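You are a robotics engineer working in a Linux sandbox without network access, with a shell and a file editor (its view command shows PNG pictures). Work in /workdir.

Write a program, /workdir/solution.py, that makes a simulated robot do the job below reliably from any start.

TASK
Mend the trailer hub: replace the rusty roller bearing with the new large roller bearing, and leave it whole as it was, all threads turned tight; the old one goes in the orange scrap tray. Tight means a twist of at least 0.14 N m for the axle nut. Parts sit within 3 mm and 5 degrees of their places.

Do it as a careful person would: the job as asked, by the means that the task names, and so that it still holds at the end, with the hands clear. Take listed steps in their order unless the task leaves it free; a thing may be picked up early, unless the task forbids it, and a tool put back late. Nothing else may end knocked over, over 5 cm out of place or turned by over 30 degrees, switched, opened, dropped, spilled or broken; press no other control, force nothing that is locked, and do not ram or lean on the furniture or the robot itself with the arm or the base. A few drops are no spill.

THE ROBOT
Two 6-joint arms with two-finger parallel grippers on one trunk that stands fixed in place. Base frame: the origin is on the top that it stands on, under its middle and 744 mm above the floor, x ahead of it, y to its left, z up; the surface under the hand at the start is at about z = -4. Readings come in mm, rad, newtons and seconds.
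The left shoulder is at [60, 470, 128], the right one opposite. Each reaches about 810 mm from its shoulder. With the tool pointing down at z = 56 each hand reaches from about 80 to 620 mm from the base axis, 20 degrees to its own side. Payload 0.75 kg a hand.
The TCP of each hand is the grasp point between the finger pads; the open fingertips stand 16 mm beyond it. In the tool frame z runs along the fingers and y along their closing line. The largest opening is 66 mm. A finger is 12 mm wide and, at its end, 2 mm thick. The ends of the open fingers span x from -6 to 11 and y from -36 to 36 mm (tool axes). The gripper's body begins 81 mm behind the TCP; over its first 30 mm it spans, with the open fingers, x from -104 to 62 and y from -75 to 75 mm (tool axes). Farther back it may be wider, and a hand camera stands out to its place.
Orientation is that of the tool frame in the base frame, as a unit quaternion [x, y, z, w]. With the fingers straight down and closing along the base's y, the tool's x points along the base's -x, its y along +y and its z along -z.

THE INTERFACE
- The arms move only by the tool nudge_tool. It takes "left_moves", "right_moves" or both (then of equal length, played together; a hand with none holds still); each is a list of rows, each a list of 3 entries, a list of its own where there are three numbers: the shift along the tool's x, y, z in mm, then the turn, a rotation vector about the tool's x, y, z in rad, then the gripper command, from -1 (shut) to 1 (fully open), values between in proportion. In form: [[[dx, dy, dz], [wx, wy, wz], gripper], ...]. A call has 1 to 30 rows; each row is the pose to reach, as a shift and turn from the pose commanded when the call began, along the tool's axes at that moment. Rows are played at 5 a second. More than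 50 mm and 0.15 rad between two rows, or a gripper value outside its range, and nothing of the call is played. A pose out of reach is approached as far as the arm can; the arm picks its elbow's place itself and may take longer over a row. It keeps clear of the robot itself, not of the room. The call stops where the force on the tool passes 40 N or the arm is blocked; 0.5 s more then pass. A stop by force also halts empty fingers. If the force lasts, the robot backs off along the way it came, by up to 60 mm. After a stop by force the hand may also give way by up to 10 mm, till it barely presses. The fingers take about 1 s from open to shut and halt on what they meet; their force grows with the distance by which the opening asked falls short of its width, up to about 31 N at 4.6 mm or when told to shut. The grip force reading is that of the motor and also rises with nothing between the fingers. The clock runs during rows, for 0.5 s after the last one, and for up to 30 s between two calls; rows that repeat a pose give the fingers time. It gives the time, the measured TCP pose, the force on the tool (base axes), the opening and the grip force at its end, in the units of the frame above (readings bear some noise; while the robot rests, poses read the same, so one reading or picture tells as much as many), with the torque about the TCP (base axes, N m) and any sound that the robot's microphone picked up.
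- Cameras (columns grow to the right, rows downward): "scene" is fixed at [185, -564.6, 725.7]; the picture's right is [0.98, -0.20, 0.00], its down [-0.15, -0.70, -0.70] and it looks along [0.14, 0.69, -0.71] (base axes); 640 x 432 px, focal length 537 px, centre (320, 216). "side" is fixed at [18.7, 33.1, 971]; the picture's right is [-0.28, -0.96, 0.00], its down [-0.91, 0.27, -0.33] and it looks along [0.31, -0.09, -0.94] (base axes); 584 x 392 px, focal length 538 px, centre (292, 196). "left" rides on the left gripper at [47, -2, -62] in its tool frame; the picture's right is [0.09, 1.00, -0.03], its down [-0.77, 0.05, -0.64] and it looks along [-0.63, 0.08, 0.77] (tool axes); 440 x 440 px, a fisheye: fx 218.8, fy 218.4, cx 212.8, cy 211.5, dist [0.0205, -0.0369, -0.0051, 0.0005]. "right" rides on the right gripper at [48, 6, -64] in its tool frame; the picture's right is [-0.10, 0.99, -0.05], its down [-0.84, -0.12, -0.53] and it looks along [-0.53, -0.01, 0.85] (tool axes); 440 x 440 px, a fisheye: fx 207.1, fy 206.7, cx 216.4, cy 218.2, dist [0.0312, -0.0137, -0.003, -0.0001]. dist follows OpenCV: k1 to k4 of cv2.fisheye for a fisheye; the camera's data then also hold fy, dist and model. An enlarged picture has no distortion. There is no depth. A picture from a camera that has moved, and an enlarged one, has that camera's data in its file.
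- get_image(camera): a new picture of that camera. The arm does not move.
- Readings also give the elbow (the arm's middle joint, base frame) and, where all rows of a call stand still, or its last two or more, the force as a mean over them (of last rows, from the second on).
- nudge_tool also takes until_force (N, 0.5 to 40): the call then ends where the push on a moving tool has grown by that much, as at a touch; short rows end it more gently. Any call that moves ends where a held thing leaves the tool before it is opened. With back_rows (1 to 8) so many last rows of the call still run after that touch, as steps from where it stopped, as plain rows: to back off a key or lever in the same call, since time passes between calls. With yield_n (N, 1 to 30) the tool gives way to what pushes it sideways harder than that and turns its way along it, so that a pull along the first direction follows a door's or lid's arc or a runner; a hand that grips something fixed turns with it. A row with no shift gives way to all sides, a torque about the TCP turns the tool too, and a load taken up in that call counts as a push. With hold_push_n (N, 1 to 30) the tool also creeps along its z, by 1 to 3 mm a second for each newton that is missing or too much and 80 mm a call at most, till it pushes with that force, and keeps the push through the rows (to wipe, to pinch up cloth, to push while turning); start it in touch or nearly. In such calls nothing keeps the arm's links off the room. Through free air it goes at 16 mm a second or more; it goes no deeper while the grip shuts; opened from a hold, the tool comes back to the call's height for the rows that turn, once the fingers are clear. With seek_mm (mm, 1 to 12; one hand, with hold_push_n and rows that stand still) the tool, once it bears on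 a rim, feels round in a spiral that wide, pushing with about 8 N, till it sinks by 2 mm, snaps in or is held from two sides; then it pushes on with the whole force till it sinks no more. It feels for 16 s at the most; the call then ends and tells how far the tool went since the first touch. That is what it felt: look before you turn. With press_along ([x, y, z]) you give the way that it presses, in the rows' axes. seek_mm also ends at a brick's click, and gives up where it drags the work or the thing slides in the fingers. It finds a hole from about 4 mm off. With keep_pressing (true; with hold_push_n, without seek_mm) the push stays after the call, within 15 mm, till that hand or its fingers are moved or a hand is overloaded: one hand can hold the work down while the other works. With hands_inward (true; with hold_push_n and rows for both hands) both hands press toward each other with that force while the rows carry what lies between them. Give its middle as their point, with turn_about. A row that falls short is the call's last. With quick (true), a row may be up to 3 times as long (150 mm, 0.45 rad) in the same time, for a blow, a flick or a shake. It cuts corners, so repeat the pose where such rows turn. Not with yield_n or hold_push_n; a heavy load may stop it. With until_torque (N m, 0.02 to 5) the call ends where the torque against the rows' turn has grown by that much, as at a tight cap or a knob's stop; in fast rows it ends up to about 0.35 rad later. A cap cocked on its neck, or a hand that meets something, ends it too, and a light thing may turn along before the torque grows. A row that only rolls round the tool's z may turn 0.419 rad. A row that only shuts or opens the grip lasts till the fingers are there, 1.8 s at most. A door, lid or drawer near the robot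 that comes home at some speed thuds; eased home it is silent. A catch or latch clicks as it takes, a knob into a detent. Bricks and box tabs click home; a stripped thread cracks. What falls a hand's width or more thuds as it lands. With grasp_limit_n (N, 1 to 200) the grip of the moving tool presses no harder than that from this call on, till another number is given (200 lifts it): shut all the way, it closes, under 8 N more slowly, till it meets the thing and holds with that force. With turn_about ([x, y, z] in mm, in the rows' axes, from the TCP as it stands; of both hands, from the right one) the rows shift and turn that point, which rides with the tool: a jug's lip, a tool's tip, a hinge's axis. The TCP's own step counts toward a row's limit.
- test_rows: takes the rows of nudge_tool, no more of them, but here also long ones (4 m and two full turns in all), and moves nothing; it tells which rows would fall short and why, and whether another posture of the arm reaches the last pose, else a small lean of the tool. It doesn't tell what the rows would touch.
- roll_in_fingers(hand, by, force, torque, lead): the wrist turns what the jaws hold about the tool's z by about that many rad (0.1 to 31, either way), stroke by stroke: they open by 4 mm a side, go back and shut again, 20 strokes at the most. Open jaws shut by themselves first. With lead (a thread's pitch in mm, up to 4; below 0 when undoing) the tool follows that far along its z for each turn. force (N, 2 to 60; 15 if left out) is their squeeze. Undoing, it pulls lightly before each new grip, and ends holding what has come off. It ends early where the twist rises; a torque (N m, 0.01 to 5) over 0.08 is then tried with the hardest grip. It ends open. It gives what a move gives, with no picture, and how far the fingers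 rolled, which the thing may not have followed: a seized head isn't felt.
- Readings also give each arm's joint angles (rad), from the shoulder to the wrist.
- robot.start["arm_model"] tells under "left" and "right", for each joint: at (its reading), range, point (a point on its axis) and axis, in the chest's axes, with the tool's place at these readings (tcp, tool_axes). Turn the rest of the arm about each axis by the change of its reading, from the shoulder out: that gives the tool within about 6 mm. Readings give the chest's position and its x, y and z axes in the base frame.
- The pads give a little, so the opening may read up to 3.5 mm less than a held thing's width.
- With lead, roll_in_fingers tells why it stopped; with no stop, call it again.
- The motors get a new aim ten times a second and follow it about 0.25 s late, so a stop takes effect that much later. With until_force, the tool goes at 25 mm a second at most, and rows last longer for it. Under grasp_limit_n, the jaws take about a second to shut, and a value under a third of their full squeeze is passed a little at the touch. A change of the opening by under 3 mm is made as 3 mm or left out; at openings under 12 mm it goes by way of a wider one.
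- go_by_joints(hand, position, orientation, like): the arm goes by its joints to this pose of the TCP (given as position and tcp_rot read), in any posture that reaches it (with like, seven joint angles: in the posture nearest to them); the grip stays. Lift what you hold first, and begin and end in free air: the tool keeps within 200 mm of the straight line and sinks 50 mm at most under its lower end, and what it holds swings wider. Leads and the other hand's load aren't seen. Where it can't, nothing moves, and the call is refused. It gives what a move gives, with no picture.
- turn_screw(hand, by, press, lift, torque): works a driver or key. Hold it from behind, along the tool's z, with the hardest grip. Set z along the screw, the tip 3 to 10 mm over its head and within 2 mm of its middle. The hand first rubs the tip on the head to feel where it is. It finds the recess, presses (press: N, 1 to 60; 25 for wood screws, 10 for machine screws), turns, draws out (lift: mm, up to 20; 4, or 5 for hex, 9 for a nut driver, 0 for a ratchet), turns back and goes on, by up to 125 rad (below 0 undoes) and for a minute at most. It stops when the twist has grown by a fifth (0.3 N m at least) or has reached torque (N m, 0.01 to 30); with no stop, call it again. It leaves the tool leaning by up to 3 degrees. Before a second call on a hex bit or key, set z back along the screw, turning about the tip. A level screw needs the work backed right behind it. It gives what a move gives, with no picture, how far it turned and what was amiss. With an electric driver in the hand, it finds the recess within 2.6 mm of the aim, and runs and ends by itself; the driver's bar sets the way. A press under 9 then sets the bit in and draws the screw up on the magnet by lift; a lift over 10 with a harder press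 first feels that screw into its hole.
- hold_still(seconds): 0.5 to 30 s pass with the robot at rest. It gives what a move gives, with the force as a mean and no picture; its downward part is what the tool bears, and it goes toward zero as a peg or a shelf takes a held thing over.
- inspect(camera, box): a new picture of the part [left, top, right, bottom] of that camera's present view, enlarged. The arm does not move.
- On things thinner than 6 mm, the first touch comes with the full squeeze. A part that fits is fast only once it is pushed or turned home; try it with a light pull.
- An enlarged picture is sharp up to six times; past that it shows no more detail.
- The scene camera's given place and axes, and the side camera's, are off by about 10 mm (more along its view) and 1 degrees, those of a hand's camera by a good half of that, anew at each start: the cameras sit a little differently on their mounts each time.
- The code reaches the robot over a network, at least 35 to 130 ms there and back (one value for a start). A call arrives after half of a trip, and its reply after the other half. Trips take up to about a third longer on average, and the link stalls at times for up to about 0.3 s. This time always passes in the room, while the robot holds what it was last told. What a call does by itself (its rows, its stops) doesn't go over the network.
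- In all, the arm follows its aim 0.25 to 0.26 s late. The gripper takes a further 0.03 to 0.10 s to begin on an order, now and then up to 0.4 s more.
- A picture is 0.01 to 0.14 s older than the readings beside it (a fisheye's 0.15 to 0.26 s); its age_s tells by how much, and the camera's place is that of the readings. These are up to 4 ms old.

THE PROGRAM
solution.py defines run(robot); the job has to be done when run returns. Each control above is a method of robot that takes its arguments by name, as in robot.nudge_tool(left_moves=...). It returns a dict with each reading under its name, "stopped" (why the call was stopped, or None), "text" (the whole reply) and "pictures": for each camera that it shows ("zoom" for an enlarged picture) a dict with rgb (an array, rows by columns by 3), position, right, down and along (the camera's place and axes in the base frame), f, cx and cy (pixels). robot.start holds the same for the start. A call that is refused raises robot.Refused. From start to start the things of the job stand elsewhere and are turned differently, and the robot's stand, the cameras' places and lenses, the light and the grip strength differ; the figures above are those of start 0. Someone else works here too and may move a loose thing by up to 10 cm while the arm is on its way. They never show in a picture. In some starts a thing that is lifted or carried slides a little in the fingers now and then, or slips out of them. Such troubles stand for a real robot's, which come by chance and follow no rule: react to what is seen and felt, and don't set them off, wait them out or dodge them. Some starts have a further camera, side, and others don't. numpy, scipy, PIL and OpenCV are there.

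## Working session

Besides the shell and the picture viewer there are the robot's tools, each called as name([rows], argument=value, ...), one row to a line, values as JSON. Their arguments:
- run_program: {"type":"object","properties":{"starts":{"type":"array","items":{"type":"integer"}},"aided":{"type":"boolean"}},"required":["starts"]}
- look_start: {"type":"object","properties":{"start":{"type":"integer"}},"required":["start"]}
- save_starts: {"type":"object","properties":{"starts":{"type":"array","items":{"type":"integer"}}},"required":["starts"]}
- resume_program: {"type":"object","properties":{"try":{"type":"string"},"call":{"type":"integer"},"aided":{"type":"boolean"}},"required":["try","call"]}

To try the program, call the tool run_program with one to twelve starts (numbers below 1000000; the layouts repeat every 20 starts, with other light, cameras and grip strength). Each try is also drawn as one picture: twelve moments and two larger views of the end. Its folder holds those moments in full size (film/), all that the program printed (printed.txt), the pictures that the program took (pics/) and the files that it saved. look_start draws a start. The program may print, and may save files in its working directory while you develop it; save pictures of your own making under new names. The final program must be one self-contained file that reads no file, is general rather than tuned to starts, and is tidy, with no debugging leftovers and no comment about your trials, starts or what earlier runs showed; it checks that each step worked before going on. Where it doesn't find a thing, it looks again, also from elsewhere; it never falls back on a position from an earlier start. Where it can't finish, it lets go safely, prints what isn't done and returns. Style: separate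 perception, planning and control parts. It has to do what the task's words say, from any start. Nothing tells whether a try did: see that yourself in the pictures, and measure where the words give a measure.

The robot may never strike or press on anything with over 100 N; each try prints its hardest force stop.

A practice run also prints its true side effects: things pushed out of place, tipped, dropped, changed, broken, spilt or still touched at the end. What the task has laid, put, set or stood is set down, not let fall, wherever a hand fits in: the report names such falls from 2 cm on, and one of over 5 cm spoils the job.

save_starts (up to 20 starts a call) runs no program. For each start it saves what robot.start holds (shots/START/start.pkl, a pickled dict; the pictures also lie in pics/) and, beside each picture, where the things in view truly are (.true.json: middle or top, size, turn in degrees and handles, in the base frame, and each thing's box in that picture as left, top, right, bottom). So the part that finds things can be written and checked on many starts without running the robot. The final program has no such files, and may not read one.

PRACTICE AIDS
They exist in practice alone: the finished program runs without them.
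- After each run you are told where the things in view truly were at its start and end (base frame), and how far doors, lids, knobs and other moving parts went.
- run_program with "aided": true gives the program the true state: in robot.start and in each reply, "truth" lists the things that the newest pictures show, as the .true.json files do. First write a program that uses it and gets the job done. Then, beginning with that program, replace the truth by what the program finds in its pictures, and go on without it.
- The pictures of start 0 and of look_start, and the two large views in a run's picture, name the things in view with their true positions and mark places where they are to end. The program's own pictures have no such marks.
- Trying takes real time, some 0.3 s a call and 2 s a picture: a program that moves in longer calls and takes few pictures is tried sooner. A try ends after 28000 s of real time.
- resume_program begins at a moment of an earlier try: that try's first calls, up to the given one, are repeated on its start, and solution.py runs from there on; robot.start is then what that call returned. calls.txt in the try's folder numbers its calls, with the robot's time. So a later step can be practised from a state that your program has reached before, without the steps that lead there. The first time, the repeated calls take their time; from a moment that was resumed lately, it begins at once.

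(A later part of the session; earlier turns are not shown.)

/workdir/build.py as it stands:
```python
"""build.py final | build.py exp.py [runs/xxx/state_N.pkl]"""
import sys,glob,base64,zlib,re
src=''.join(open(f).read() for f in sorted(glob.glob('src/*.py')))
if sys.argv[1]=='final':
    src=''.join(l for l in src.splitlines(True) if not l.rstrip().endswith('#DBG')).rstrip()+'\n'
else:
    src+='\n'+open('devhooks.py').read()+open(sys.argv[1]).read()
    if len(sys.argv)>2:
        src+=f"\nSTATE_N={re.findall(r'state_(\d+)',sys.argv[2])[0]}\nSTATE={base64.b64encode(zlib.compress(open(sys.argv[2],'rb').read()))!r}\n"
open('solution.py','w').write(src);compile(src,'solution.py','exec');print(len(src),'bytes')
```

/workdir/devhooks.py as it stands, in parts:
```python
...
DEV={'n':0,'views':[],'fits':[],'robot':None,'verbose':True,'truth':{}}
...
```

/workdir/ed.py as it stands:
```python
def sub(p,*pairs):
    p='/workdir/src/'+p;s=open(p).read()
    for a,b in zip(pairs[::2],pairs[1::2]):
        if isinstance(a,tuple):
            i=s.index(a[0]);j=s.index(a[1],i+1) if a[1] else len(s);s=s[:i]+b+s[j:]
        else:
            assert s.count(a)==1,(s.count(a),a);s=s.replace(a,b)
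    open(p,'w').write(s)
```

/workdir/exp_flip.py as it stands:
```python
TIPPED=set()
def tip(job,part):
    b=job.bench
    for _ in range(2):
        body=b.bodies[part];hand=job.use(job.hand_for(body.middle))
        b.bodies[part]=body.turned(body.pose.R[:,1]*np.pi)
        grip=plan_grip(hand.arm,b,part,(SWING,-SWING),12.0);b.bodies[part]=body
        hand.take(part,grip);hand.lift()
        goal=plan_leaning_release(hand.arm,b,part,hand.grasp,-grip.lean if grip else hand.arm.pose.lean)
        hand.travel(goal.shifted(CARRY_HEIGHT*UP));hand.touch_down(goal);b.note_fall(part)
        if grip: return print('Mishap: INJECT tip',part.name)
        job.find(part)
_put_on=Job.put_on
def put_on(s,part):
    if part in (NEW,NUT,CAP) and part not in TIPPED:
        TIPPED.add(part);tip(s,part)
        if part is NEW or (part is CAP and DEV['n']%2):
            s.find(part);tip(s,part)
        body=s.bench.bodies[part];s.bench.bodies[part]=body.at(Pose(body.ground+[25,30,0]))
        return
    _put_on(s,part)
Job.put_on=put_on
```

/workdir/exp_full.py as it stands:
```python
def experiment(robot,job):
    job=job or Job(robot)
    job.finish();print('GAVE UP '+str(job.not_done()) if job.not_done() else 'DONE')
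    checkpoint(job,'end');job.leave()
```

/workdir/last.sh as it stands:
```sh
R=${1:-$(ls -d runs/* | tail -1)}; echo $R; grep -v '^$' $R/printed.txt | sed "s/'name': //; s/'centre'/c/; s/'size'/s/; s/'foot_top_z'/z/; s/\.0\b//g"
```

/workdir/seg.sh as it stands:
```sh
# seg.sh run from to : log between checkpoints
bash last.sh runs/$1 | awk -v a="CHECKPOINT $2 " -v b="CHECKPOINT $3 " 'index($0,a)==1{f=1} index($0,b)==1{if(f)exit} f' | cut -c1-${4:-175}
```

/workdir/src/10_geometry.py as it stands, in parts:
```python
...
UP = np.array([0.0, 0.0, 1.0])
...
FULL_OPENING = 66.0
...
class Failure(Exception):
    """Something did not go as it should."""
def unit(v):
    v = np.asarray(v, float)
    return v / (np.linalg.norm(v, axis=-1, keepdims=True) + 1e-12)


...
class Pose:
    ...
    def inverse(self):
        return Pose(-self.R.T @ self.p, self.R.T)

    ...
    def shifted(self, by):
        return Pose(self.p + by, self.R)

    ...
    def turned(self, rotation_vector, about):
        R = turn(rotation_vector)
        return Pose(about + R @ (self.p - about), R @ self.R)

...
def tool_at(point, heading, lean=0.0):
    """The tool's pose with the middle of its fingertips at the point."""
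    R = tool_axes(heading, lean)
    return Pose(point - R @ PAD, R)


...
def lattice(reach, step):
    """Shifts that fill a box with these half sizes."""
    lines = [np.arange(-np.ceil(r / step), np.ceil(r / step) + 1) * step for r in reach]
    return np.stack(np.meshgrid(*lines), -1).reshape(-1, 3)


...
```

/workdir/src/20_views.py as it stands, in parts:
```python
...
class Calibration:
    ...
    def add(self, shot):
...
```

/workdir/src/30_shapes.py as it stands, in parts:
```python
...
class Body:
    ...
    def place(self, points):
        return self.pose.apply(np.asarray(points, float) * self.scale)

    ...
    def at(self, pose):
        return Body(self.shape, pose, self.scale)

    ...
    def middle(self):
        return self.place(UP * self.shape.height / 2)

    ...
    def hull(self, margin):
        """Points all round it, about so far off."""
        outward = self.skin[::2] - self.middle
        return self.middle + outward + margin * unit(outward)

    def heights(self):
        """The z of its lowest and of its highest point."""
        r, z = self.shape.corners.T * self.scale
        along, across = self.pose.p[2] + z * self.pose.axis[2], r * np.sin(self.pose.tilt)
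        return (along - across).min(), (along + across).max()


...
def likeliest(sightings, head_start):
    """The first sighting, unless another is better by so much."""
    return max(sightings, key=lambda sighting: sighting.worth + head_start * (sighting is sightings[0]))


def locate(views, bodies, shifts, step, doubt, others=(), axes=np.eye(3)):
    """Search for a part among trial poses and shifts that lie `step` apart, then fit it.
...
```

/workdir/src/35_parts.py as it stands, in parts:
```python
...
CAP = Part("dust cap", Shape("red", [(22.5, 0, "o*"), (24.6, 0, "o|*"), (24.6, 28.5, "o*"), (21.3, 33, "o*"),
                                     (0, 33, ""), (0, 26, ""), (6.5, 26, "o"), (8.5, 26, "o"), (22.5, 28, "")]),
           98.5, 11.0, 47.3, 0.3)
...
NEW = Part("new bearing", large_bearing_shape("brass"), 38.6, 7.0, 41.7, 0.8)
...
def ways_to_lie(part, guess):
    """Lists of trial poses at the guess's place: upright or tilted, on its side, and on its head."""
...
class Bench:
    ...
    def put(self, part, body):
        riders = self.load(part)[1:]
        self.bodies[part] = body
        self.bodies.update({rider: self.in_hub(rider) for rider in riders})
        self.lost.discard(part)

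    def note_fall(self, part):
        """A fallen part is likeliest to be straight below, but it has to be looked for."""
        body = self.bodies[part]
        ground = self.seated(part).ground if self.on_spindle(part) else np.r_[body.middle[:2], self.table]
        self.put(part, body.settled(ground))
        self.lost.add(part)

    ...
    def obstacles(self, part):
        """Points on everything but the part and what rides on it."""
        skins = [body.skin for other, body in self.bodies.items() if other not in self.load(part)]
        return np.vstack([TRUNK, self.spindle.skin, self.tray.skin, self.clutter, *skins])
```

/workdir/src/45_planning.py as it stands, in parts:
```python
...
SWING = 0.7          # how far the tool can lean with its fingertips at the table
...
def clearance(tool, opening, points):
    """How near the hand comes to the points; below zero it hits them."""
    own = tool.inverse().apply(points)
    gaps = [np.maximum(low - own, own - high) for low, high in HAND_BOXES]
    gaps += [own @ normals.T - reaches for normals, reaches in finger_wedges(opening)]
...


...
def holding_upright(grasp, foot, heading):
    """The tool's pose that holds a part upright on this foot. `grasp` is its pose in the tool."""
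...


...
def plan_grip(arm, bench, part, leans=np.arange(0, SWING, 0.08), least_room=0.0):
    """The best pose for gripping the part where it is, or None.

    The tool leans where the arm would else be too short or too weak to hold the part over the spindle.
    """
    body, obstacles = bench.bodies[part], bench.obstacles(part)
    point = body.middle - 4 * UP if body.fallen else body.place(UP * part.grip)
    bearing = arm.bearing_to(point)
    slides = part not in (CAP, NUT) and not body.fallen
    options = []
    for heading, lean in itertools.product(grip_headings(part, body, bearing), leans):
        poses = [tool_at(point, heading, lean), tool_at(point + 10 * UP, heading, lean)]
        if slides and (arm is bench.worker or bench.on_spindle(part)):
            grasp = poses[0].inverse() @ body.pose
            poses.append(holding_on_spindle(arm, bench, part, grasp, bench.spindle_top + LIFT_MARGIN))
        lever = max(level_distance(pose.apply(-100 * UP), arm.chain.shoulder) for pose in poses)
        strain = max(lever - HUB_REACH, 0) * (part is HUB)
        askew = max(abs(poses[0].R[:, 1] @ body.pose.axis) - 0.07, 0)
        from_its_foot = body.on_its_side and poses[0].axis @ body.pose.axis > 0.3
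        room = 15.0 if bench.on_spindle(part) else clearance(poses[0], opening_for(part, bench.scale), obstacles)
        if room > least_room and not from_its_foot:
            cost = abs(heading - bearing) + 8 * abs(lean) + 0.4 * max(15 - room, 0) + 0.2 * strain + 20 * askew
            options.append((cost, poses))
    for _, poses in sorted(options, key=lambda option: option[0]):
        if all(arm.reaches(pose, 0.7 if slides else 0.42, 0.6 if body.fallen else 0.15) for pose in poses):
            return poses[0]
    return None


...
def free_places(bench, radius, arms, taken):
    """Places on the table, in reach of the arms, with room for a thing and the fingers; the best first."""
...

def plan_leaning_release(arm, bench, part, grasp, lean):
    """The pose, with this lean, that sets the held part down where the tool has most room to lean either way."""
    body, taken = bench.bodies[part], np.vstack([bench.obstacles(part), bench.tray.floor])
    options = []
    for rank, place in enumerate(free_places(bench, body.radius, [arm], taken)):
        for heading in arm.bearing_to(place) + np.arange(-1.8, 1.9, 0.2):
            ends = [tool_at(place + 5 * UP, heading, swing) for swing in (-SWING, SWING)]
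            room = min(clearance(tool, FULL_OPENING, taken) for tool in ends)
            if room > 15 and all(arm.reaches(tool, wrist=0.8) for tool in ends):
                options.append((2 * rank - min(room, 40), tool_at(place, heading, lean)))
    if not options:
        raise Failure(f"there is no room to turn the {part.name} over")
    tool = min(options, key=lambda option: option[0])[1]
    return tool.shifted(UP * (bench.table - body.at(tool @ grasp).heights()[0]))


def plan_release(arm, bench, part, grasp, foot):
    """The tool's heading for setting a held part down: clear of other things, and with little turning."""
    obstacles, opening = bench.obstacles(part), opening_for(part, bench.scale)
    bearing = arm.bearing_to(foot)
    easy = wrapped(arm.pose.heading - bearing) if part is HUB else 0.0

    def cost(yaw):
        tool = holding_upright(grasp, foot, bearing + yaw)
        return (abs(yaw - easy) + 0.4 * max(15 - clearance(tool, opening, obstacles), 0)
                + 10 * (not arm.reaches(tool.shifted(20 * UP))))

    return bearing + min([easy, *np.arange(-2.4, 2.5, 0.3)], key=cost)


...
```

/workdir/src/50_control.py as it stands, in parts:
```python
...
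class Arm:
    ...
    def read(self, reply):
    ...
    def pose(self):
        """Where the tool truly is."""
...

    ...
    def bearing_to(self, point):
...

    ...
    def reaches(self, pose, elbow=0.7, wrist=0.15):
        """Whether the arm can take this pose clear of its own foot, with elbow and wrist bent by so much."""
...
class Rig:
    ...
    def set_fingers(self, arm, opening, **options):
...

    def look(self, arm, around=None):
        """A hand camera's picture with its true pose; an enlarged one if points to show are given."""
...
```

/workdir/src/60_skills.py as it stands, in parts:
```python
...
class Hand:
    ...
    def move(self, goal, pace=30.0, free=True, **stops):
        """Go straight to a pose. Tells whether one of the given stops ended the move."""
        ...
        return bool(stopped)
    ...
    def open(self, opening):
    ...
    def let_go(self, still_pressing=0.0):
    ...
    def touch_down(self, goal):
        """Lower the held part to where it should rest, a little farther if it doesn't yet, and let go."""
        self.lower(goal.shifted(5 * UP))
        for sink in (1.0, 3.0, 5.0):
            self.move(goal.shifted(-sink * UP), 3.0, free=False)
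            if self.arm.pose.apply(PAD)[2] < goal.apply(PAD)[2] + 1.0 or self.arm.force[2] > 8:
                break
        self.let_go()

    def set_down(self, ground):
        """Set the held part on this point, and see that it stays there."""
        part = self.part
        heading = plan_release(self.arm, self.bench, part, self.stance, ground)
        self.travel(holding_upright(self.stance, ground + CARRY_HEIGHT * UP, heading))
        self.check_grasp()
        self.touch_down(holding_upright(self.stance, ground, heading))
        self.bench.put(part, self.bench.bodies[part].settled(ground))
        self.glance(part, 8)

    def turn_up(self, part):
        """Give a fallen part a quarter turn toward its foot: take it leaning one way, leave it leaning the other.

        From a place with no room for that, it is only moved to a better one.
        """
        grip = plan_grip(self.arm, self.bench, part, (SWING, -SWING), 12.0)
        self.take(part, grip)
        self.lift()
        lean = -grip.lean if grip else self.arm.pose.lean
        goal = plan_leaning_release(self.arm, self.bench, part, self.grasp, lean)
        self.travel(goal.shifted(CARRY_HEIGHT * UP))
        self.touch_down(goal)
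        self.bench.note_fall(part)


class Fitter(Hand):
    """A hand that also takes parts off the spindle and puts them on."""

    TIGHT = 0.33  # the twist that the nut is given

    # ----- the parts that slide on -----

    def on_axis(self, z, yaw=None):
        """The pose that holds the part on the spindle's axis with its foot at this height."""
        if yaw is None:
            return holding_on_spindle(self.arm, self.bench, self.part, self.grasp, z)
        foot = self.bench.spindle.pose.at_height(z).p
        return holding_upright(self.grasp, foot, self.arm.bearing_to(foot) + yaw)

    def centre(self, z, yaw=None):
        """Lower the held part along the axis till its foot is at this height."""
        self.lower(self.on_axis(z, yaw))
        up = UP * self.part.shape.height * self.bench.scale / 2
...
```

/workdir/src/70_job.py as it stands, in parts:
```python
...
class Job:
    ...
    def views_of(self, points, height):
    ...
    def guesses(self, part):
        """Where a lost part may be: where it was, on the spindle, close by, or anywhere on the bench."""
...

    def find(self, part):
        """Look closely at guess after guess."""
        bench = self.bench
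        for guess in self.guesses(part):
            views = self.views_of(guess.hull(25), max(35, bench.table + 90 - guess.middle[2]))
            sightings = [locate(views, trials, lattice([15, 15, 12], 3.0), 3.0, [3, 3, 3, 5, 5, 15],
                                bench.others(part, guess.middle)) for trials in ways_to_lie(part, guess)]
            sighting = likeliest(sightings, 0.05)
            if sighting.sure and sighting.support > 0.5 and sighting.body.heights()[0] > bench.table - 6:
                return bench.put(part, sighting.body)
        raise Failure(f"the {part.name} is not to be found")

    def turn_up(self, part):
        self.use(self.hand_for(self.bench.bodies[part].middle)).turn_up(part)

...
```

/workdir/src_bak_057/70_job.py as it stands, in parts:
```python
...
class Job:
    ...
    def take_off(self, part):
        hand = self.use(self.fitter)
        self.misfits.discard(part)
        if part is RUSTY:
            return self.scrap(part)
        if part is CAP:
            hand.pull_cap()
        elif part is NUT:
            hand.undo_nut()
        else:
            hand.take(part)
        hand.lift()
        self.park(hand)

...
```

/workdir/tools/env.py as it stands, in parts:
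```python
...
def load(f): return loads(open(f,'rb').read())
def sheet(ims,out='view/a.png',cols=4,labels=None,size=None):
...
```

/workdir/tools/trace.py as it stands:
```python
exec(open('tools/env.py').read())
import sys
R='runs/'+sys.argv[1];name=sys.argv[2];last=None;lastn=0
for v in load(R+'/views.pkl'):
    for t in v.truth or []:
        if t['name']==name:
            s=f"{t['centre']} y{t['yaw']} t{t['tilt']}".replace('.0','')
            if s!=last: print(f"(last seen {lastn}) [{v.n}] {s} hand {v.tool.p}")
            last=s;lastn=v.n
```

```bash
cd /workdir && bash seg.sh 059_start86 375 397 | grep -v "lag\|SEE" | cut -c1-130; bash seg.sh 059_start81 371 395 | grep -v "lag\|SEE" | cut -c1-130;  cat > /tmp/m.py <<'E'
exec(open('tools/env.py').read())
fs=sorted(glob.glob('runs/059_start86/film/*.png'))[7:11]+sorted(glob.glob('runs/059_start81/film/*.png'))[6:11]
sheet([cv2.imread(f)[...,::-1] for f in fs],cols=3,labels=[f[5:] for f in fs],size=520)
E
python3 /tmp/m.py
```

```text
CHECKPOINT 375 turn_up new bearing
  [376] 676 r nu16 tip=[  74.8 -174.3   54.5] ax=[27.5 24. ] y=-0.83 F=[ 2 -4  1] Tz=0.1 w=65.9 
  [379] 679 r nu3 tip=[  75.8 -171.9   34.9] ax=[27.6 24.1] y=-0.82 F=[-2  1  4] Tz=-0.12 w=65.9 
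  [380] 680 r nu1 tip=[  76.7 -172.7   24.3] ax=[27.7 24.2] y=-0.82 F=[-1  0  3] Tz=-0.1 w=65.9 
  [383] 682 r nu2 tip=[  76.8 -172.7   23.4] ax=[27.8 24.2] y=-0.82 F=[-2  0  3] Tz=-0.13 w=58 
  [384] 683 r nu3 tip=[  77.2 -171.5   17.3] ax=[27.8 24.2] y=-0.82 F=[-1  0  3] Tz=-0.1 w=58 
  [385] 685 r nu5 tip=[  76.3 -171.1    3.2] ax=[27.7 24.7] y=-0.82 F=[-2 -6 13] Tz=-0.22 w=58.7 
     trim 10 miss [-1.   0.6  1. ]
  [396] 693 r nu2 tip=[  79.2 -173.7    3. ] ax=[27.5 24.5] y=-0.80 F=[ 1 -3  6] Tz=0.08 w=44.6 {'stopped': 'the force on the tool
  [397] 695 r nu2 tip=[  79.4 -173.6    3.3] ax=[27.6 24.5] y=-0.80 F=[0 0 1] Tz=-0.01 w=58.3 
Mishap: the fingers missed the new bearing.
CHECKPOINT 371 turn_up new bearing
  [372] 757 r nu10 tip=[ 389.7 -143.7   54.1] ax=[-0.3 36.6] y=0.81 F=[2 1 2] Tz=-0.06 w=66 
  [375] 760 r nu3 tip=[ 390.  -144.1   34.8] ax=[-0.  36.9] y=0.81 F=[1 0 2] Tz=0.09 w=66 
  [376] 761 r nu1 tip=[ 389.7 -143.6   22.9] ax=[ 0.1 36.9] y=0.81 F=[2 0 3] Tz=0.1 w=66 
  [379] 763 r nu2 tip=[ 389.5 -143.8   21.8] ax=[ 0.  36.8] y=0.81 F=[1 0 2] Tz=0.02 w=58.9 
  [380] 764 r nu3 tip=[ 388.5 -142.3   16.4] ax=[-0.6 37.1] y=0.81 F=[-4 -3  2] Tz=-0.01 w=58.9 
  [381] 766 r nu5 tip=[ 388.7 -142.1    0.7] ax=[-0.7 37. ] y=0.82 F=[2 1 2] Tz=0.1 w=58.9 
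     trim 2 miss [-0.5  0.1  0.1]
  [384] 769 r nu2 tip=[ 388.9 -143.     0.7] ax=[-0.7 37.2] y=0.82 F=[-2  0  3] Tz=-0.08 w=42.2 
  [385] 772 r nu9 tip=[ 389.7 -143.    44.2] ax=[-0.9 37.1] y=0.82 F=[-1  0 -5] Tz=-0.11 w=42.2 
  [386] 774 r nu5 tip=[ 389.1 -142.6   89.9] ax=[-1.1 37.1] y=0.82 F=[ 0  0 -5] Tz=-0.08 w=42.2 
  [387] 780 r nu27 tip=[ 394.7 -171.    92.3] ax=[-17.9  32.2] y=-1.76 F=[ 7  3 -2] Tz=0.09 w=42.2 
  [388] 782 r nu4 tip=[ 394.7 -170.6   58.2] ax=[-17.8  32.3] y=-1.77 F=[1 0 1] Tz=0.12 w=42.2 
  [389] 784 r nu6 tip=[ 394.7 -170.1   37.3] ax=[-17.8  32.4] y=-1.77 F=[2 0 2] Tz=0.12 w=42.2 
  [390] 785 r nu5 tip=[ 394.5 -170.4   21.9] ax=[-17.8  32.4] y=-1.77 F=[2 1 2] Tz=0.06 w=42.2 
  [391] 787 r nu4 tip=[ 395.1 -169.5   17.5] ax=[-17.7  32.6] y=-1.77 F=[0 0 4] Tz=0.11 w=42.2 
  [392] 788 r nu2 tip=[ 395.1 -169.5   17.5] ax=[-17.7  32.6] y=-1.77 F=[-2  0  1] Tz=-0.02 w=42.2 
  [393] 789 r nu2 tip=[ 395.1 -169.7   17.5] ax=[-17.7  32.6] y=-1.77 F=[-3 -1  0] Tz=-0.07 w=59.2 
  [394] 791 r nu7 tip=[ 395.  -169.8   60.4] ax=[-17.8  32.5] y=-1.77 F=[-1  0 -4] Tz=-0.09 w=59.2 
  [395] 792 r nu2 tip=[ 395.2 -170.2   61.6] ax=[-17.7  32.4] y=-1.77 F=[ 0  0 -3] Tz=-0.11 w=66 
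```

View /workdir/view/a.png

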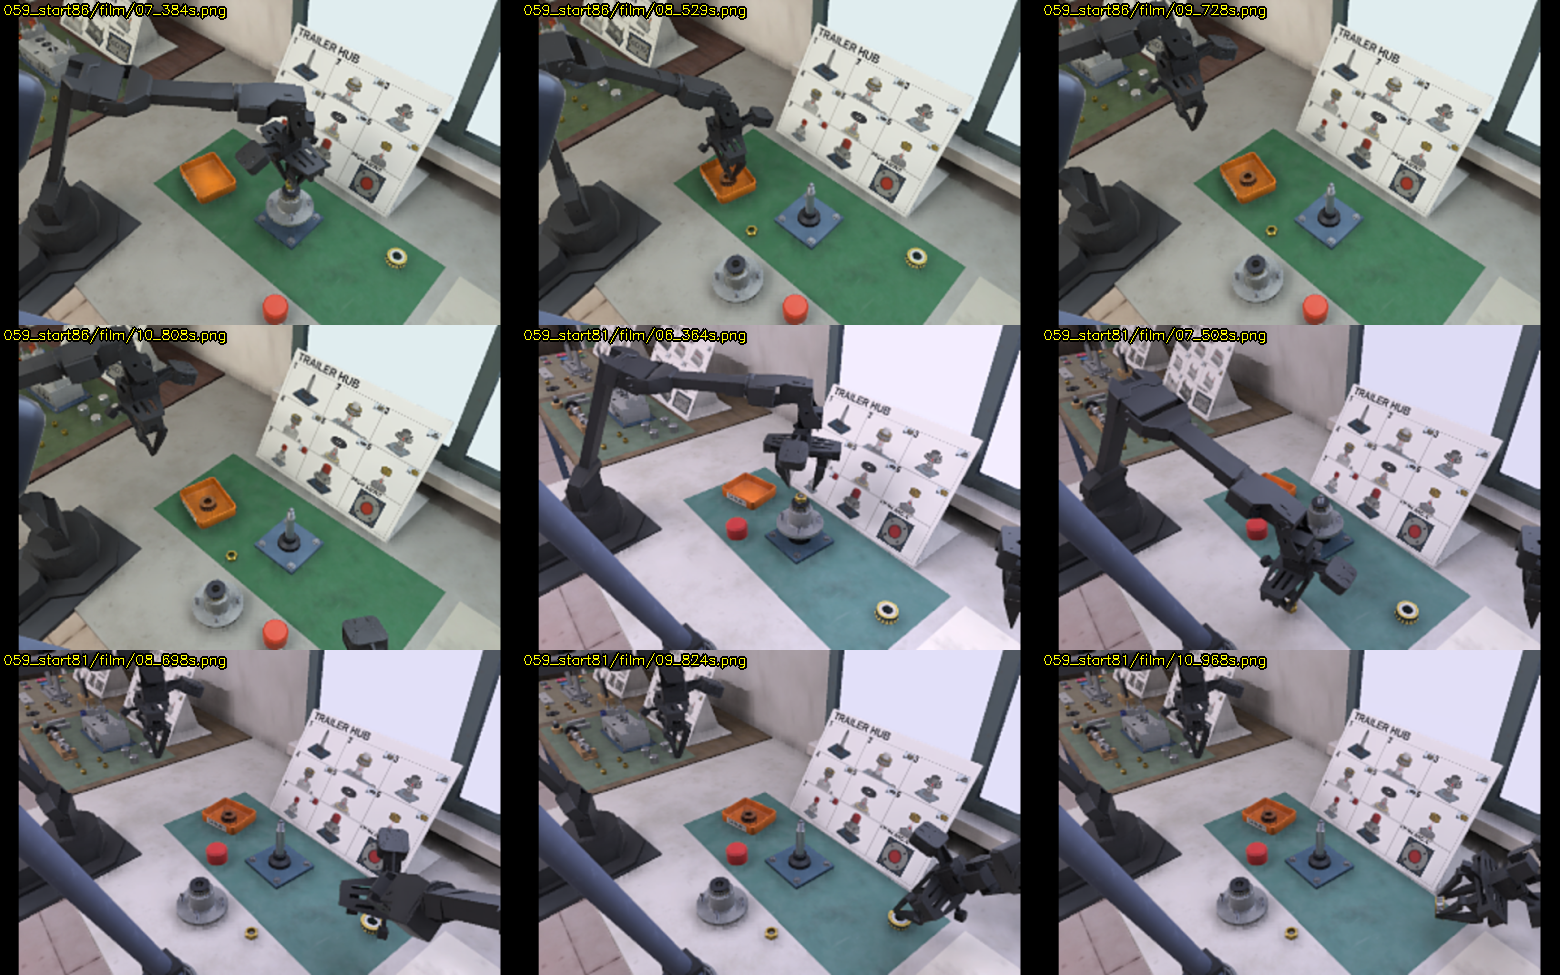

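```bash
cd /workdir && cat > /tmp/e.py <<'E'
from ed import sub
sub('45_planning.py',
'''    point = body.middle - 4 * UP if body.fallen else body.place(UP * part.grip)
''','''    point = body.middle - 3 * UP * body.on_its_side if body.fallen else body.place(UP * part.grip)
''')
sub('60_skills.py',
'''        """Lower the held part to where it should rest, a little farther if it doesn't yet, and let go."""
''','''        """Lower the held part to where it should rest, and a little farther if it doesn't yet."""
''',
'''or self.arm.force[2] > 8:
                break
        self.let_go()
''','''or self.arm.force[2] > 8:
                break
''',
'''        self.touch_down(holding_upright(self.stance, ground, heading))
''','''        self.touch_down(holding_upright(self.stance, ground, heading))
        self.let_go()
''',
'''        self.touch_down(goal)
        self.bench.note_fall(part)
''','''        self.touch_down(goal)
        if grip and self.bench.bodies[part].on_its_side and part is not CAP:
            self.tip_onward()
        self.let_go()
        self.bench.note_fall(part)

    def tip_onward(self):
        """A bearing won't stay on its side: let it swivel in a light grip, and draw it over the rim of its foot."""
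        body, tool = self.bench.bodies[self.part], self.arm.pose
        across = unit(np.cross(body.pose.axis, UP))
        rim = body.pose.p + body.radius * np.cross(body.pose.axis, across)
        self.rig.set_fingers(self.arm, 0.0, grasp_limit_n=4)
        try:
            for angle in (0.4, 0.8, 1.2):
                tipped = body.turned(angle * across, rim)
                self.move(tool.shifted(tipped.pose.p - body.pose.p - 1.5 * UP), 3.0, free=False)
                self.rig.look(self.arm, body.hull(30))  #DBG
            self.grasp = self.arm.pose.inverse() @ tipped.pose
        finally:
            self.rig.set_fingers(self.arm, self.arm.asked_opening, grasp_limit_n=200)
''')
E
PYTHONPATH=. python3 /tmp/e.py; cat > exp.py <<'E'
def experiment(robot,job):
    for k in range(2):
        if job.bench.bodies[NEW].fallen:
            try: job.turn_up(NEW)
            except Failure as f: print('Mishap',f)
            job.find(NEW)
E
python3 build.py exp.py runs/059_start81/state_371.pkl
```

```text
1073997 bytes
```

resume_program(try="059_start81", call=371, aided=true)

```text
start 81: the program ran to its end; ended at 809 s after 39 calls; force stops 0; side effects: none; picture: runs/060_start81/film.png
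truly, at the start (base frame, mm): large roller bearing middle [334.0, -152.0, 4.0], turned 0.0 degrees; trailer hub middle [372.0, 106.0, 66.0], turned -97.0 degrees; dust cap middle [372.0, 106.0, 111.0], turned -97.0 degrees; scrap top [409.0, 323.0, 0.0], turned -84.0 degrees; orange scrap tray middle [409.0, 323.0, 10.0], turned -84.0 degrees; orange blade fuse middle [199.0, -275.0, 21.0], turned -110.0 degrees; green blade fuse middle [241.0, -290.0, 21.0], turned -110.0 degrees; orange blade fuse middle [283.0, -305.0, 21.0], turned -110.0 degrees; blue blade fuse middle [325.0, -320.0, 21.0], turned -110.0 degrees; trailer hub leaflet middle [591.0, 67.0, 125.0], turned -96.0 degrees; fuse stand middle [251.0, -327.0, 6.0], turned -110.0 degrees; green blade fuse middle [178.0, -334.0, 21.0], turned -110.0 degrees; yellow blade fuse middle [220.0, -349.0, 21.0], turned -110.0 degrees; red blade fuse middle [262.0, -364.0, 21.0], turned -110.0 degrees; yellow blade fuse middle [304.0, -379.0, 21.0], turned -110.0 degrees
truly, at the end (base frame, mm): large roller bearing middle [407.0, -194.0, 4.0], turned 134.0 degrees; trailer hub middle [166.0, 128.0, 23.0], turned -97.0 degrees; small roller bearing middle [166.0, 129.0, 51.0], turned -98.0 degrees; axle washer middle [165.0, 129.0, 62.0], turned -98.0 degrees; axle nut middle [189.0, 9.0, 2.0], turned -74.0 degrees; dust cap middle [285.0, 225.0, 13.0], turned -42.0 degrees; rusty roller bearing middle [409.0, 324.0, 8.0], turned -70.0 degrees; scrap top [409.0, 323.0, 0.0], turned -84.0 degrees; blue blade fuse middle [325.0, -320.0, 21.0], turned -110.0 degrees; orange blade fuse middle [283.0, -305.0, 21.0], turned -110.0 degrees; green blade fuse middle [241.0, -290.0, 21.0], turned -110.0 degrees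; yellow blade fuse middle [304.0, -379.0, 21.0], turned -110.0 degrees; fuse stand middle [251.0, -327.0, 6.0], turned -110.0 degrees; red blade fuse middle [262.0, -364.0, 21.0], turned -110.0 degrees; orange blade fuse middle [199.0, -275.0, 21.0], turned -110.0 degrees; yellow blade fuse middle [220.0, -349.0, 21.0], turned -110.0 degrees
```

```bash
cd /workdir && bash last.sh | grep -v "lag" | cut -c1-140 | head -70
```

```text
runs/060_start81
  [372] 754 r nu10 tip=[ 390.2 -144.1   53.5] ax=[-0.3 36.8] y=0.81 F=[-1  1  2] Tz=-0.08 w=66 
   TRUTH large [388,-144] z[-4,12] y85 t180 | hub [166,128] z[-4,50] y-97 t0 | cap [285,225] z[-4,29] y-42 t0 | tray [409,323] z[-4,24] y-84
   SEE#0 new bearing c=[ 389.2 -143.1] z=-3.5 h=180 t=179.3 d=[-0.5 -0.2 -0.3] sup=0.91 paint=0.94  0.1s
  [375] 757 r nu3 tip=[ 390.  -144.1   34.6] ax=[-0.4 36.7] y=0.82 F=[ 2 -1  2] Tz=0.1 w=66 
  [376] 758 r nu1 tip=[ 389.8 -143.9   23.2] ax=[-0.2 36.9] y=0.82 F=[2 0 3] Tz=0.1 w=66 
   SEE#1 new bearing c=[ 388.9 -142.9] z=-3.4 h=-179 t=179.7 d=[-0.3  0.2 -0. ] sup=0.94 paint=0.89  0.1s
  [379] 760 r nu2 tip=[ 389.8 -144.1   21.8] ax=[-0.2 36.8] y=0.82 F=[1 0 2] Tz=0.01 w=58.9 
  [380] 762 r nu5 tip=[ 389.  -143.2    4.5] ax=[-0.2 36.8] y=0.81 F=[2 1 2] Tz=0.09 w=58.9 
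  [381] 764 r nu2 tip=[ 388.8 -143.4    4.3] ax=[-0.3 36.8] y=0.81 F=[0 0 3] Tz=0 w=42.2 
  [382] 766 r nu10 tip=[ 389.3 -142.9   48.2] ax=[-0.5 36.7] y=0.81 F=[ 0  0 -5] Tz=-0.08 w=42.2 
  [383] 769 r nu5 tip=[ 389.8 -142.5   90. ] ax=[-0.1 36.7] y=0.81 F=[-1  0 -4] Tz=-0.11 w=42.2 
  [384] 775 r nu27 tip=[ 394.5 -170.1   92.2] ax=[-18.   32.3] y=-1.77 F=[ 6  3 -1] Tz=0.12 w=42.2 
  [385] 777 r nu4 tip=[ 394.8 -171.    59.8] ax=[-17.6  32.3] y=-1.77 F=[3 0 2] Tz=0.06 w=42.2 
  [386] 778 r nu3 tip=[ 395.2 -169.9   54.9] ax=[-17.6  32.4] y=-1.77 F=[0 0 1] Tz=0.09 w=42.2 
  [387] 780 r nu5 tip=[ 394.7 -169.7   38.2] ax=[-17.5  32.5] y=-1.78 F=[2 1 2] Tz=0.08 w=42.2 
  [388] 781 r nu5 tip=[ 395.1 -170.1   21.7] ax=[-17.5  32.4] y=-1.77 F=[ 2 -1  2] Tz=0.1 w=42.2 
  [389] 783 r nu4 tip=[ 395.3 -169.9   18.2] ax=[-17.6  32.5] y=-1.77 F=[1 0 4] Tz=0.12 w=42.2 
  [390] 784 r nu2 tip=[ 395.4 -169.7   18.3] ax=[-17.6  32.6] y=-1.77 F=[1 1 2] Tz=0.1 w=43.1 
  [391] 785 r nu5 tip=[ 399.5 -175.8   17.8] ax=[-17.7  32.6] y=-1.76 F=[-6 -2  3] Tz=-0.07 w=42.8 
   TRUTH large [399,-177] z[-7,43] y-180 t86
  [394] 788 r nu6 tip=[ 404.  -183.    14.8] ax=[-17.4  32.7] y=-1.74 F=[2 1 4] Tz=-0.05 w=42.2 
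   TRUTH large [403,-185] z[-9,46] y148 t66
  [397] 792 r nu6 tip=[ 406.3 -189.2    7.1] ax=[-17.4  32.6] y=-1.73 F=[1 0 2] Tz=0.01 w=41.9 
   TRUTH large [406,-193] z[-7,35] y136 t33
  [400] 794 r nu2 tip=[ 406.3 -189.3    7.1] ax=[-17.4  32.6] y=-1.73 F=[ 0 -1  4] Tz=0 w=41.2 
  [401] 795 r nu2 tip=[ 406.3 -189.3    7.1] ax=[-17.4  32.6] y=-1.73 F=[-2 -1  1] Tz=0 w=41.2 
  [402] 796 r nu2 tip=[ 406.3 -189.3    7.1] ax=[-17.4  32.6] y=-1.73 F=[-2  0 -1] Tz=-0.05 w=59.2 
  [403] 798 r nu7 tip=[ 406.1 -189.6   52.9] ax=[-17.8  32.4] y=-1.72 F=[-1  0 -4] Tz=-0.08 w=59.2 
  [404] 800 r nu2 tip=[ 406.3 -189.2   55.1] ax=[-17.6  32.6] y=-1.72 F=[ 3  1 -2] Tz=0.1 w=66 
  [405] 803 r nu14 tip=[ 366.4 -195.7   86.3] ax=[0.  0.2] y=-0.65 F=[6 4 1] Tz=-0.06 w=66 
   TRUTH large [407,-194] z[-4,12] y134 t0
  [408] 807 r nu11 tip=[ 395.2 -233.2   84.6] ax=[-0.4 -0.2] y=0.65 F=[-6 -4 -2] Tz=0 w=66 
   SEE#2 new bearing c=[ 408.8 -193.4] z=-3 h=-152 t=1.3 d=[ 0.9 -0.2  0.1] sup=0.90 paint=0.85  1.7s
   SEE#3 new bearing c=[ 411.7 -190.9] z=-16.8 h=-141 t=90.4 d=[  3.8   2.3 -14.2] sup=0.28 paint=0.41 UNSURE 1.8s
   SEE#4 new bearing c=[ 407.  -193.7] z=-3 h=-28 t=176.2 d=[-0.9 -0.6  0.9] sup=0.47 paint=0.64  0.2s
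..........
```

```bash
cd /workdir && f(){ bash last.sh runs/$1 | awk -v a="CHECKPOINT $2 " 'index($0,a)==1{f=1} f' | grep -E "CHECKPOINT|TRUTH.*large|SEE|Mishap|stopped" | grep -v UNSURE | sed -E 's/ bearing//; s/ d=\[[^]]*\]//; s/ [0-9.]+s$//; s/\|.*//' | cut -c1-150 | head -$3; }; f 059_start87 381 48; echo; f 059_start80 330 36
```

```text
CHECKPOINT 381 find new
   TRUTH large [160,-248] z[-3,13] y18 t180
   SEE#48 new c=[ 155.8 -240.7] z=-17.6 h=1 t=21.5 sup=0.42 paint=0.69 
   SEE#51 new c=[ 157.4 -244.5] z=-4.6 h=0 t=2.4 sup=0.59 paint=0.61 
   SEE#53 new c=[ 157.4 -244.8] z=-4.2 h=177 t=177.4 sup=0.87 paint=0.73 
CHECKPOINT 400 turn_up new
   SEE#54 new c=[ 157.9 -244.5] z=-3.9 h=177 t=179.5 sup=0.90 paint=0.84 
   SEE#55 new c=[ 158.1 -244.2] z=-4.4 h=177 t=179.6 sup=0.94 paint=0.98 
  [412] 762 r nu1 tip=[ 156.9 -243.7    0.6] ax=[31. 20.] y=-0.62 F=[ 1 -2  0] Tz=0.07 w=58.8 {'stopped': 'the force on the tool passed its limit at 4
CHECKPOINT 428 find new
   SEE#56 new c=[ 144.8 -256.8] z=5.8 h=-0 t=1.1 sup=0.55 paint=0.41 
CHECKPOINT 434 put_on new
   SEE#59 new c=[ 147.5 -256.6] z=6 h=1 t=0.1 sup=0.65 paint=0.80 
   SEE#60 new c=[ 147.6 -257.2] z=5.2 h=4 t=0.2 sup=0.54 paint=0.77 
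Mishap: the fingers missed the new.
CHECKPOINT 448 find new
   TRUTH large [176,-268] z[-3,13] y176 t180
   SEE#64 new c=[ 174.  -264.9] z=-3.4 h=4 t=1.8 sup=0.56 paint=0.61 
   SEE#66 new c=[ 173.4 -265. ] z=-4.3 h=174 t=177.7 sup=0.87 paint=0.75 
CHECKPOINT 468 turn_up new
   SEE#67 new c=[ 174.  -264.7] z=-4.1 h=174 t=179.5 sup=0.88 paint=0.87 
   SEE#68 new c=[ 174.3 -264.2] z=-4.2 h=174 t=179.6 sup=0.95 paint=0.99 
CHECKPOINT 492 find new
   TRUTH large [154,-261] z[-3,13] y-32 t180
   SEE#72 new c=[ 146.8 -260.3] z=6.1 h=-0 t=1 sup=0.54 paint=0.39 
CHECKPOINT 510 put_on new
   SEE#75 new c=[ 150.2 -260.3] z=6.5 h=-0 t=0.4 sup=0.62 paint=0.78 
   SEE#76 new c=[ 149.6 -261.1] z=6.4 h=-6 t=0.1 sup=0.54 paint=0.55 
Mishap: the fingers missed the new.
CHECKPOINT 521 find new
   SEE#77 new c=[ 153.  -257.4] z=-7 h=-4 t=15.4 sup=0.60 paint=0.68 
   SEE#79 new c=[ 152.2 -258.2] z=-4.1 h=177 t=178 sup=0.84 paint=0.76 
CHECKPOINT 529 turn_up new
   SEE#80 new c=[ 152.4 -257.5] z=-3.8 h=177 t=179.5 sup=0.87 paint=0.79 
   SEE#81 new c=[ 152.6 -257.4] z=-4.4 h=177 t=179.6 sup=0.93 paint=0.99 
CHECKPOINT 553 find new
Mishap: the new is not to be found.
CHECKPOINT 804 end

CHECKPOINT 330 put_on new
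   SEE#38 new c=[ 280.5 -203.2] z=-6.4 h=-1 t=0.5 sup=0.94 paint=0.97 
   SEE#39 new c=[ 281.  -203.6] z=-6.2 h=-8 t=0.2 sup=0.97 paint=0.97 
Mishap: INJECT tip new
   TRUTH large [92,-198] z[-4,12] y159 t180
   SEE#46 new c=[  91.5 -197.5] z=-4.3 h=-0 t=2.7 sup=0.58 paint=0.63 
   SEE#48 new c=[  91.4 -197.3] z=-4.2 h=178 t=178.4 sup=0.88 paint=0.79 
   SEE#49 new c=[  91.2 -196.9] z=-4.4 h=177 t=179.9 sup=0.89 paint=0.98 
   SEE#50 new c=[  91.1 -197.3] z=-4.1 h=177 t=179.7 sup=0.91 paint=0.97 
  [403] 730 r nu8 tip=[ 131.  -211.1   56.9] ax=[36.6 -1.8] y=1.75 F=[-1  0  0] Tz=-0.01 w=0 {'stopped': 'the held thing left the tool'}
Mishap: the new slipped out of the fingers.
CHECKPOINT 405 find new
   TRUTH large [167,-210] z[-4,12] y-92 t180
   SEE#63 new c=[ 167.2 -209. ] z=-5.9 h=3 t=16.6 sup=0.46 paint=0.48 
   SEE#65 new c=[ 166.6 -209. ] z=-5.7 h=-174 t=177.8 sup=0.87 paint=0.61 
CHECKPOINT 452 turn_up new
   SEE#66 new c=[ 167.5 -208.5] z=-5.5 h=-174 t=179.7 sup=0.91 paint=0.89 
   SEE#67 new c=[ 167.3 -208.6] z=-5.3 h=-173 t=179.8 sup=0.93 paint=0.98 
CHECKPOINT 476 find new
Mishap: the left hand was stopped: a row fell short.
CHECKPOINT 647 find new
Mishap: the new is not to be found.
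CHECKPOINT 884 find new
Mishap: the new is not to be found.
CHECKPOINT 1124 find new
Mishap: the new is not to be found.
CHECKPOINT 1361 find new
Mishap: the new is not to be found.
CHECKPOINT 1597 end
```

```bash
cd /workdir && for s in 80 87; do python3 tools/trace.py 059_start$s "large roller bearing" | tail -3; grep -n "thud" runs/059_start$s/printed.txt | cut -c1-200; done; bash seg.sh 059_start80 476 647 | tail -6 | cut -c1-330
```

```text
(last seen 0) [5] [280, -205, 4] y168 t0 hand [302.1 264.4 244.9]
(last seen 338) [366] [92, -198, 4] y159 t180 hand [ 141.8 -243.3  100.5]
(last seen 394) [413] [167, -210, 4] y-92 t180 hand [ 140.4 -244.3   99.8]
(last seen 366) [385] [160, -248, 5] y18 t180 hand [ 164.6 -261.1  100.6]
(last seen 407) [453] [176, -268, 5] y176 t180 hand [ 154.5 -292.9  100.1]
(last seen 475) [495] [154, -261, 5] y-32 t180 hand [ 137.  -289.6  101.5]
  [637] 1165 l nu21 tip=[334.7 105.9 148.6] ax=[-0.1  0.1] y=0.66 F=[-4  6 -2] Tz=-0.05 w=66 
  [640] 1169 l nu11 tip=[385.1 145.4 148.8] ax=[ 0.2 -0.2] y=-0.66 F=[-4  4 -1] Tz=0.02 w=66 
  [643] 1173 l nu12 tip=[469.7  86.   94.3] ax=[0.1 0.3] y=-0.63 F=[-9  8 -2] Tz=-0.06 w=66 
  [646] 1176 l nu4 tip=[470.8  85.9 137.6] ax=[0.1 0.3] y=-0.64 F=[-5  3  0] Tz=0.02 w=66 
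  [647] 1179 l nu15 tip=[449.2  66.9 128.6] ax=[-1.   1.3] y=0.13 F=[0 0 0] Tz=-0.02 w=66 {'left hand out of reach, approached as far as the arm can': 'row 11 (row 11: the arm
Mishap: the left hand was stopped: a row fell short.
```

```bash
cd /workdir && grep "\[647\]" runs/059_start80/printed.txt | cut -c1-500; cat > /tmp/e.py <<'E'
from ed import sub
sub('45_planning.py',
('def plan_leaning_release','def plan_release'),'''def plan_leaning_release(arm, bench, part, grasp, lean):
    """The pose with this lean that sets the held part down, if it can be, where the tool may lean either way."""
    body, taken = bench.bodies[part], np.vstack([bench.obstacles(part), bench.tray.floor])

    def room(tool):
        return min(clearance(tool, FULL_OPENING, taken), 40) if arm.reaches(tool, wrist=0.7) else 0

    options = []
    for rank, place in enumerate(free_places(bench, body.radius, [arm], taken)):
        for heading in arm.bearing_to(place) + np.arange(-2.4, 2.5, 0.2):
            rooms = {own: room(tool_at(place + 8 * UP, heading, own)) for own in (lean, -SWING, SWING)}
            if rooms[lean] > 15:
                cost = 3 * rank + 3 * abs(heading - arm.pose.heading) - sum(max(own, 0) for own in rooms.values())
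                options.append((cost, tool_at(place, heading, lean)))
    if not options:
        raise Failure(f"there is no room to turn the {part.name} over")
    tool = min(options, key=lambda option: option[0])[1]
    return tool.shifted(UP * (bench.table - body.at(tool @ grasp).heights()[0]))


''')
sub('70_job.py',
('    def find(self, part):','    def turn_up'),'''    def look_for(self, part, guess):
        """The likeliest way that the part lies close to the guess."""
        views = self.views_of(guess.hull(25), max(35, self.bench.table + 90 - guess.middle[2]))
        others = self.bench.others(part, guess.middle)
        return likeliest([locate(views, trials, lattice([15, 15, 12], 3.0), 3.0, [3, 3, 3, 5, 5, 15], others)
                          for trials in ways_to_lie(part, guess)], 0.05)

    def find(self, part):
        """Look closely at guess after guess, and once more where something shows only dimly."""
        for guess in self.guesses(part):
            sighting = self.look_for(part, guess)
            if sighting.sure and sighting.support < 0.7:
                sighting = self.look_for(part, sighting.body)
            if sighting.sure and sighting.support > 0.5 and sighting.body.heights()[0] > self.bench.table - 6:
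                return self.bench.put(part, sighting.body)
        raise Failure(f"the {part.name} is not to be found")

''')
E
PYTHONPATH=. python3 /tmp/e.py; python3 - <<'E'
exec(open('tools/env.py').read())
log=load('runs/057_start65/log.pkl')
np.set_printoptions(precision=3)
for n,name,kw,r,d in log:
    if 460<=n<=464: print(n,name,r['right_position'],d['right'][0]-d['right'][1],r['right_wrist_force'],np.round([m[0] for m in kw.get('right_moves',[])],1).tolist())
E
grep -h "stopped" runs/05[4579]*/printed.txt | grep "force on" | cut -c1-110
```

```text
  [647] 1179 l nu15 tip=[449.2  66.9 128.6] ax=[-1.   1.3] y=0.13 F=[0 0 0] Tz=-0.02 w=66.0 {'left hand out of reach, approached as far as the arm can': 'row 11 (row 11: the arm is stretched; short by 24.0 mm and 0.14 rad)'}
460 nudge_tool [336.8, -11.5, 156.2] [ 0.001 -0.047 -0.007 -0.002  0.003  0.003] [2.2, 4.6, -1.0] [[1.3, 1.7, 0.0]]
461 nudge_tool [336.6, -11.6, 156.2] [-0.003 -0.047 -0.007 -0.003  0.     0.   ] [3.2, 5.0, 0.3] [[0.6, 0.0, -0.0]]
462 nudge_tool [337.4, -11.4, 157.8] [-0.002 -0.046 -0.002 -0.004 -0.002 -0.   ] [-2.0, -2.5, -3.5] [[0.7, 0.1, -0.0]]
463 nudge_tool [338.5, -11.2, 145.8] [-0.002 -0.046 -0.042 -0.     0.034  0.002] [0.6, 1.6, 0.1] [[-1.2, 0.6, 2.5], [-1.3, 0.7, 2.6], [-1.5, 0.5, 5.3], [-1.5, 0.5, 8.0], [-2.7, -1.7, 10.1], [-2.8, -1.7, 12.7], [-2.8, -1.7, 13.9], [-2.8, -1.7, 14.4]]
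464 hold_still [338.5, -11.2, 145.8] [0. 0. 0. 0. 0. 0.] [1.4, 1.0, 1.0] []
  [296] 553 l nu12 tip=[301.6 211.8  34. ] ax=[-0.2 13.1] y=-0.61 F=[-1  0  8] Tz=0.0 w=42.4 {'stopped': 'the 
Mishap: the left hand was stopped: stopped in row 8 (left hand): the force on the tool passed its limit at 47 
  [335] 603 l nu7 tip=[302.4 212.2  32.8] ax=[1.  0.9] y=-0.59 F=[-1  0  8] Tz=-0.01 w=42.4 {'stopped': 'the f
Mishap: the left hand was stopped: stopped in row 6 (left hand): the force on the tool passed its limit at 50 
  [375] 655 l nu7 tip=[302.4 211.1  33. ] ax=[ 1.2 -0.1] y=-0.59 F=[0 0 6] Tz=-0.02 w=42.0 {'stopped': 'the fo
Mishap: the left hand was stopped: stopped in row 7 (left hand): the force on the tool passed its limit at 53 
  [418] 710 l nu7 tip=[302.9 211.3  32.6] ax=[ 1.3 -0.6] y=-0.59 F=[ 0 -1  7] Tz=-0.01 w=41.2 {'stopped': 'the
Mishap: the left hand was stopped: stopped in row 6 (left hand): the force on the tool passed its limit at 48 
  [463] 766 l nu7 tip=[303.7 214.4  32.8] ax=[2.  0.7] y=-0.91 F=[-3  4 16] Tz=-0.12 w=41.2 {'stopped': 'the f
Mishap: the left hand was stopped: stopped in row 7 (left hand): the force on the tool passed its limit at 49 
  [501] 816 l nu7 tip=[304.3 210.   31.2] ax=[3.4 0.2] y=-1.19 F=[-1  0  6] Tz=-0.02 w=41.2 {'stopped': 'the f
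Mishap: the left hand was stopped: stopped in row 7 (left hand): the force on the tool passed its limit at 40 
  [198] 373 r nu30 tip=[342.8  -9.9 124.9] ax=[-0.1 -0. ] y=0.23 F=[-1 -2 -1] Tz=0.01 w=22.4 {'stopped': 'the 
  [463] 753 r nu8 tip=[343.5  -9.9 126.4] ax=[0.5 0.4] y=2.62 F=[1 2 0] Tz=-0.01 w=22.5 {'stopped': 'the force
Mishap: the right hand was stopped: stopped in row 8 (right hand): the force on the tool passed its limit at 4
  [486] 811 l nu1 tip=[121.2 216.5   5.1] ax=[-21.9 -29.6] y=-0.92 F=[-1  0  2] Tz=0.01 w=39.6 {'stopped': 'th
  [396] 693 r nu2 tip=[  79.2 -173.7    3. ] ax=[27.5 24.5] y=-0.80 F=[ 1 -3  6] Tz=0.08 w=44.6 {'stopped': 't
  [455] 768 r nu1 tip=[  79.2 -173.5    3.3] ax=[27.3 24.4] y=-0.81 F=[0 0 0] Tz=0.01 w=58.0 {'stopped': 'the 
  [507] 841 r nu2 tip=[  78.  -188.     3.5] ax=[28.  24.7] y=-0.81 F=[0 1 0] Tz=0.11 w=52.2 {'stopped': 'the 
  [539] 878 r nu2 tip=[  76.9 -186.4    3.3] ax=[26.6 25.5] y=-0.78 F=[-3  1  3] Tz=0.05 w=54.4 {'stopped': 't
  [566] 912 r nu1 tip=[  79.3 -188.9    3.2] ax=[27.7 24.1] y=-0.82 F=[1 1 0] Tz=0.02 w=58.0 {'stopped': 'the 
  [412] 762 r nu1 tip=[ 156.9 -243.7    0.6] ax=[31. 20.] y=-0.62 F=[ 1 -2  0] Tz=0.07 w=58.8 {'stopped': 'the
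```

```bash
cd /workdir && python3 - <<'E'
s=open('exp_flip.py').read()
s=s.replace("hand.touch_down(goal);","hand.touch_down(goal);hand.let_go();").replace("if part is NEW or (part is CAP and DEV['n']%2):","if part is CAP:").replace("TIPPED.add(part);tip(s,part)","tip(s,part);TIPPED.add(part)")
open('exp_flip.py','w').write(s)
E
cat exp_flip.py exp_full.py > exp.py; python3 build.py exp.py
```

```text
104629 bytes
```

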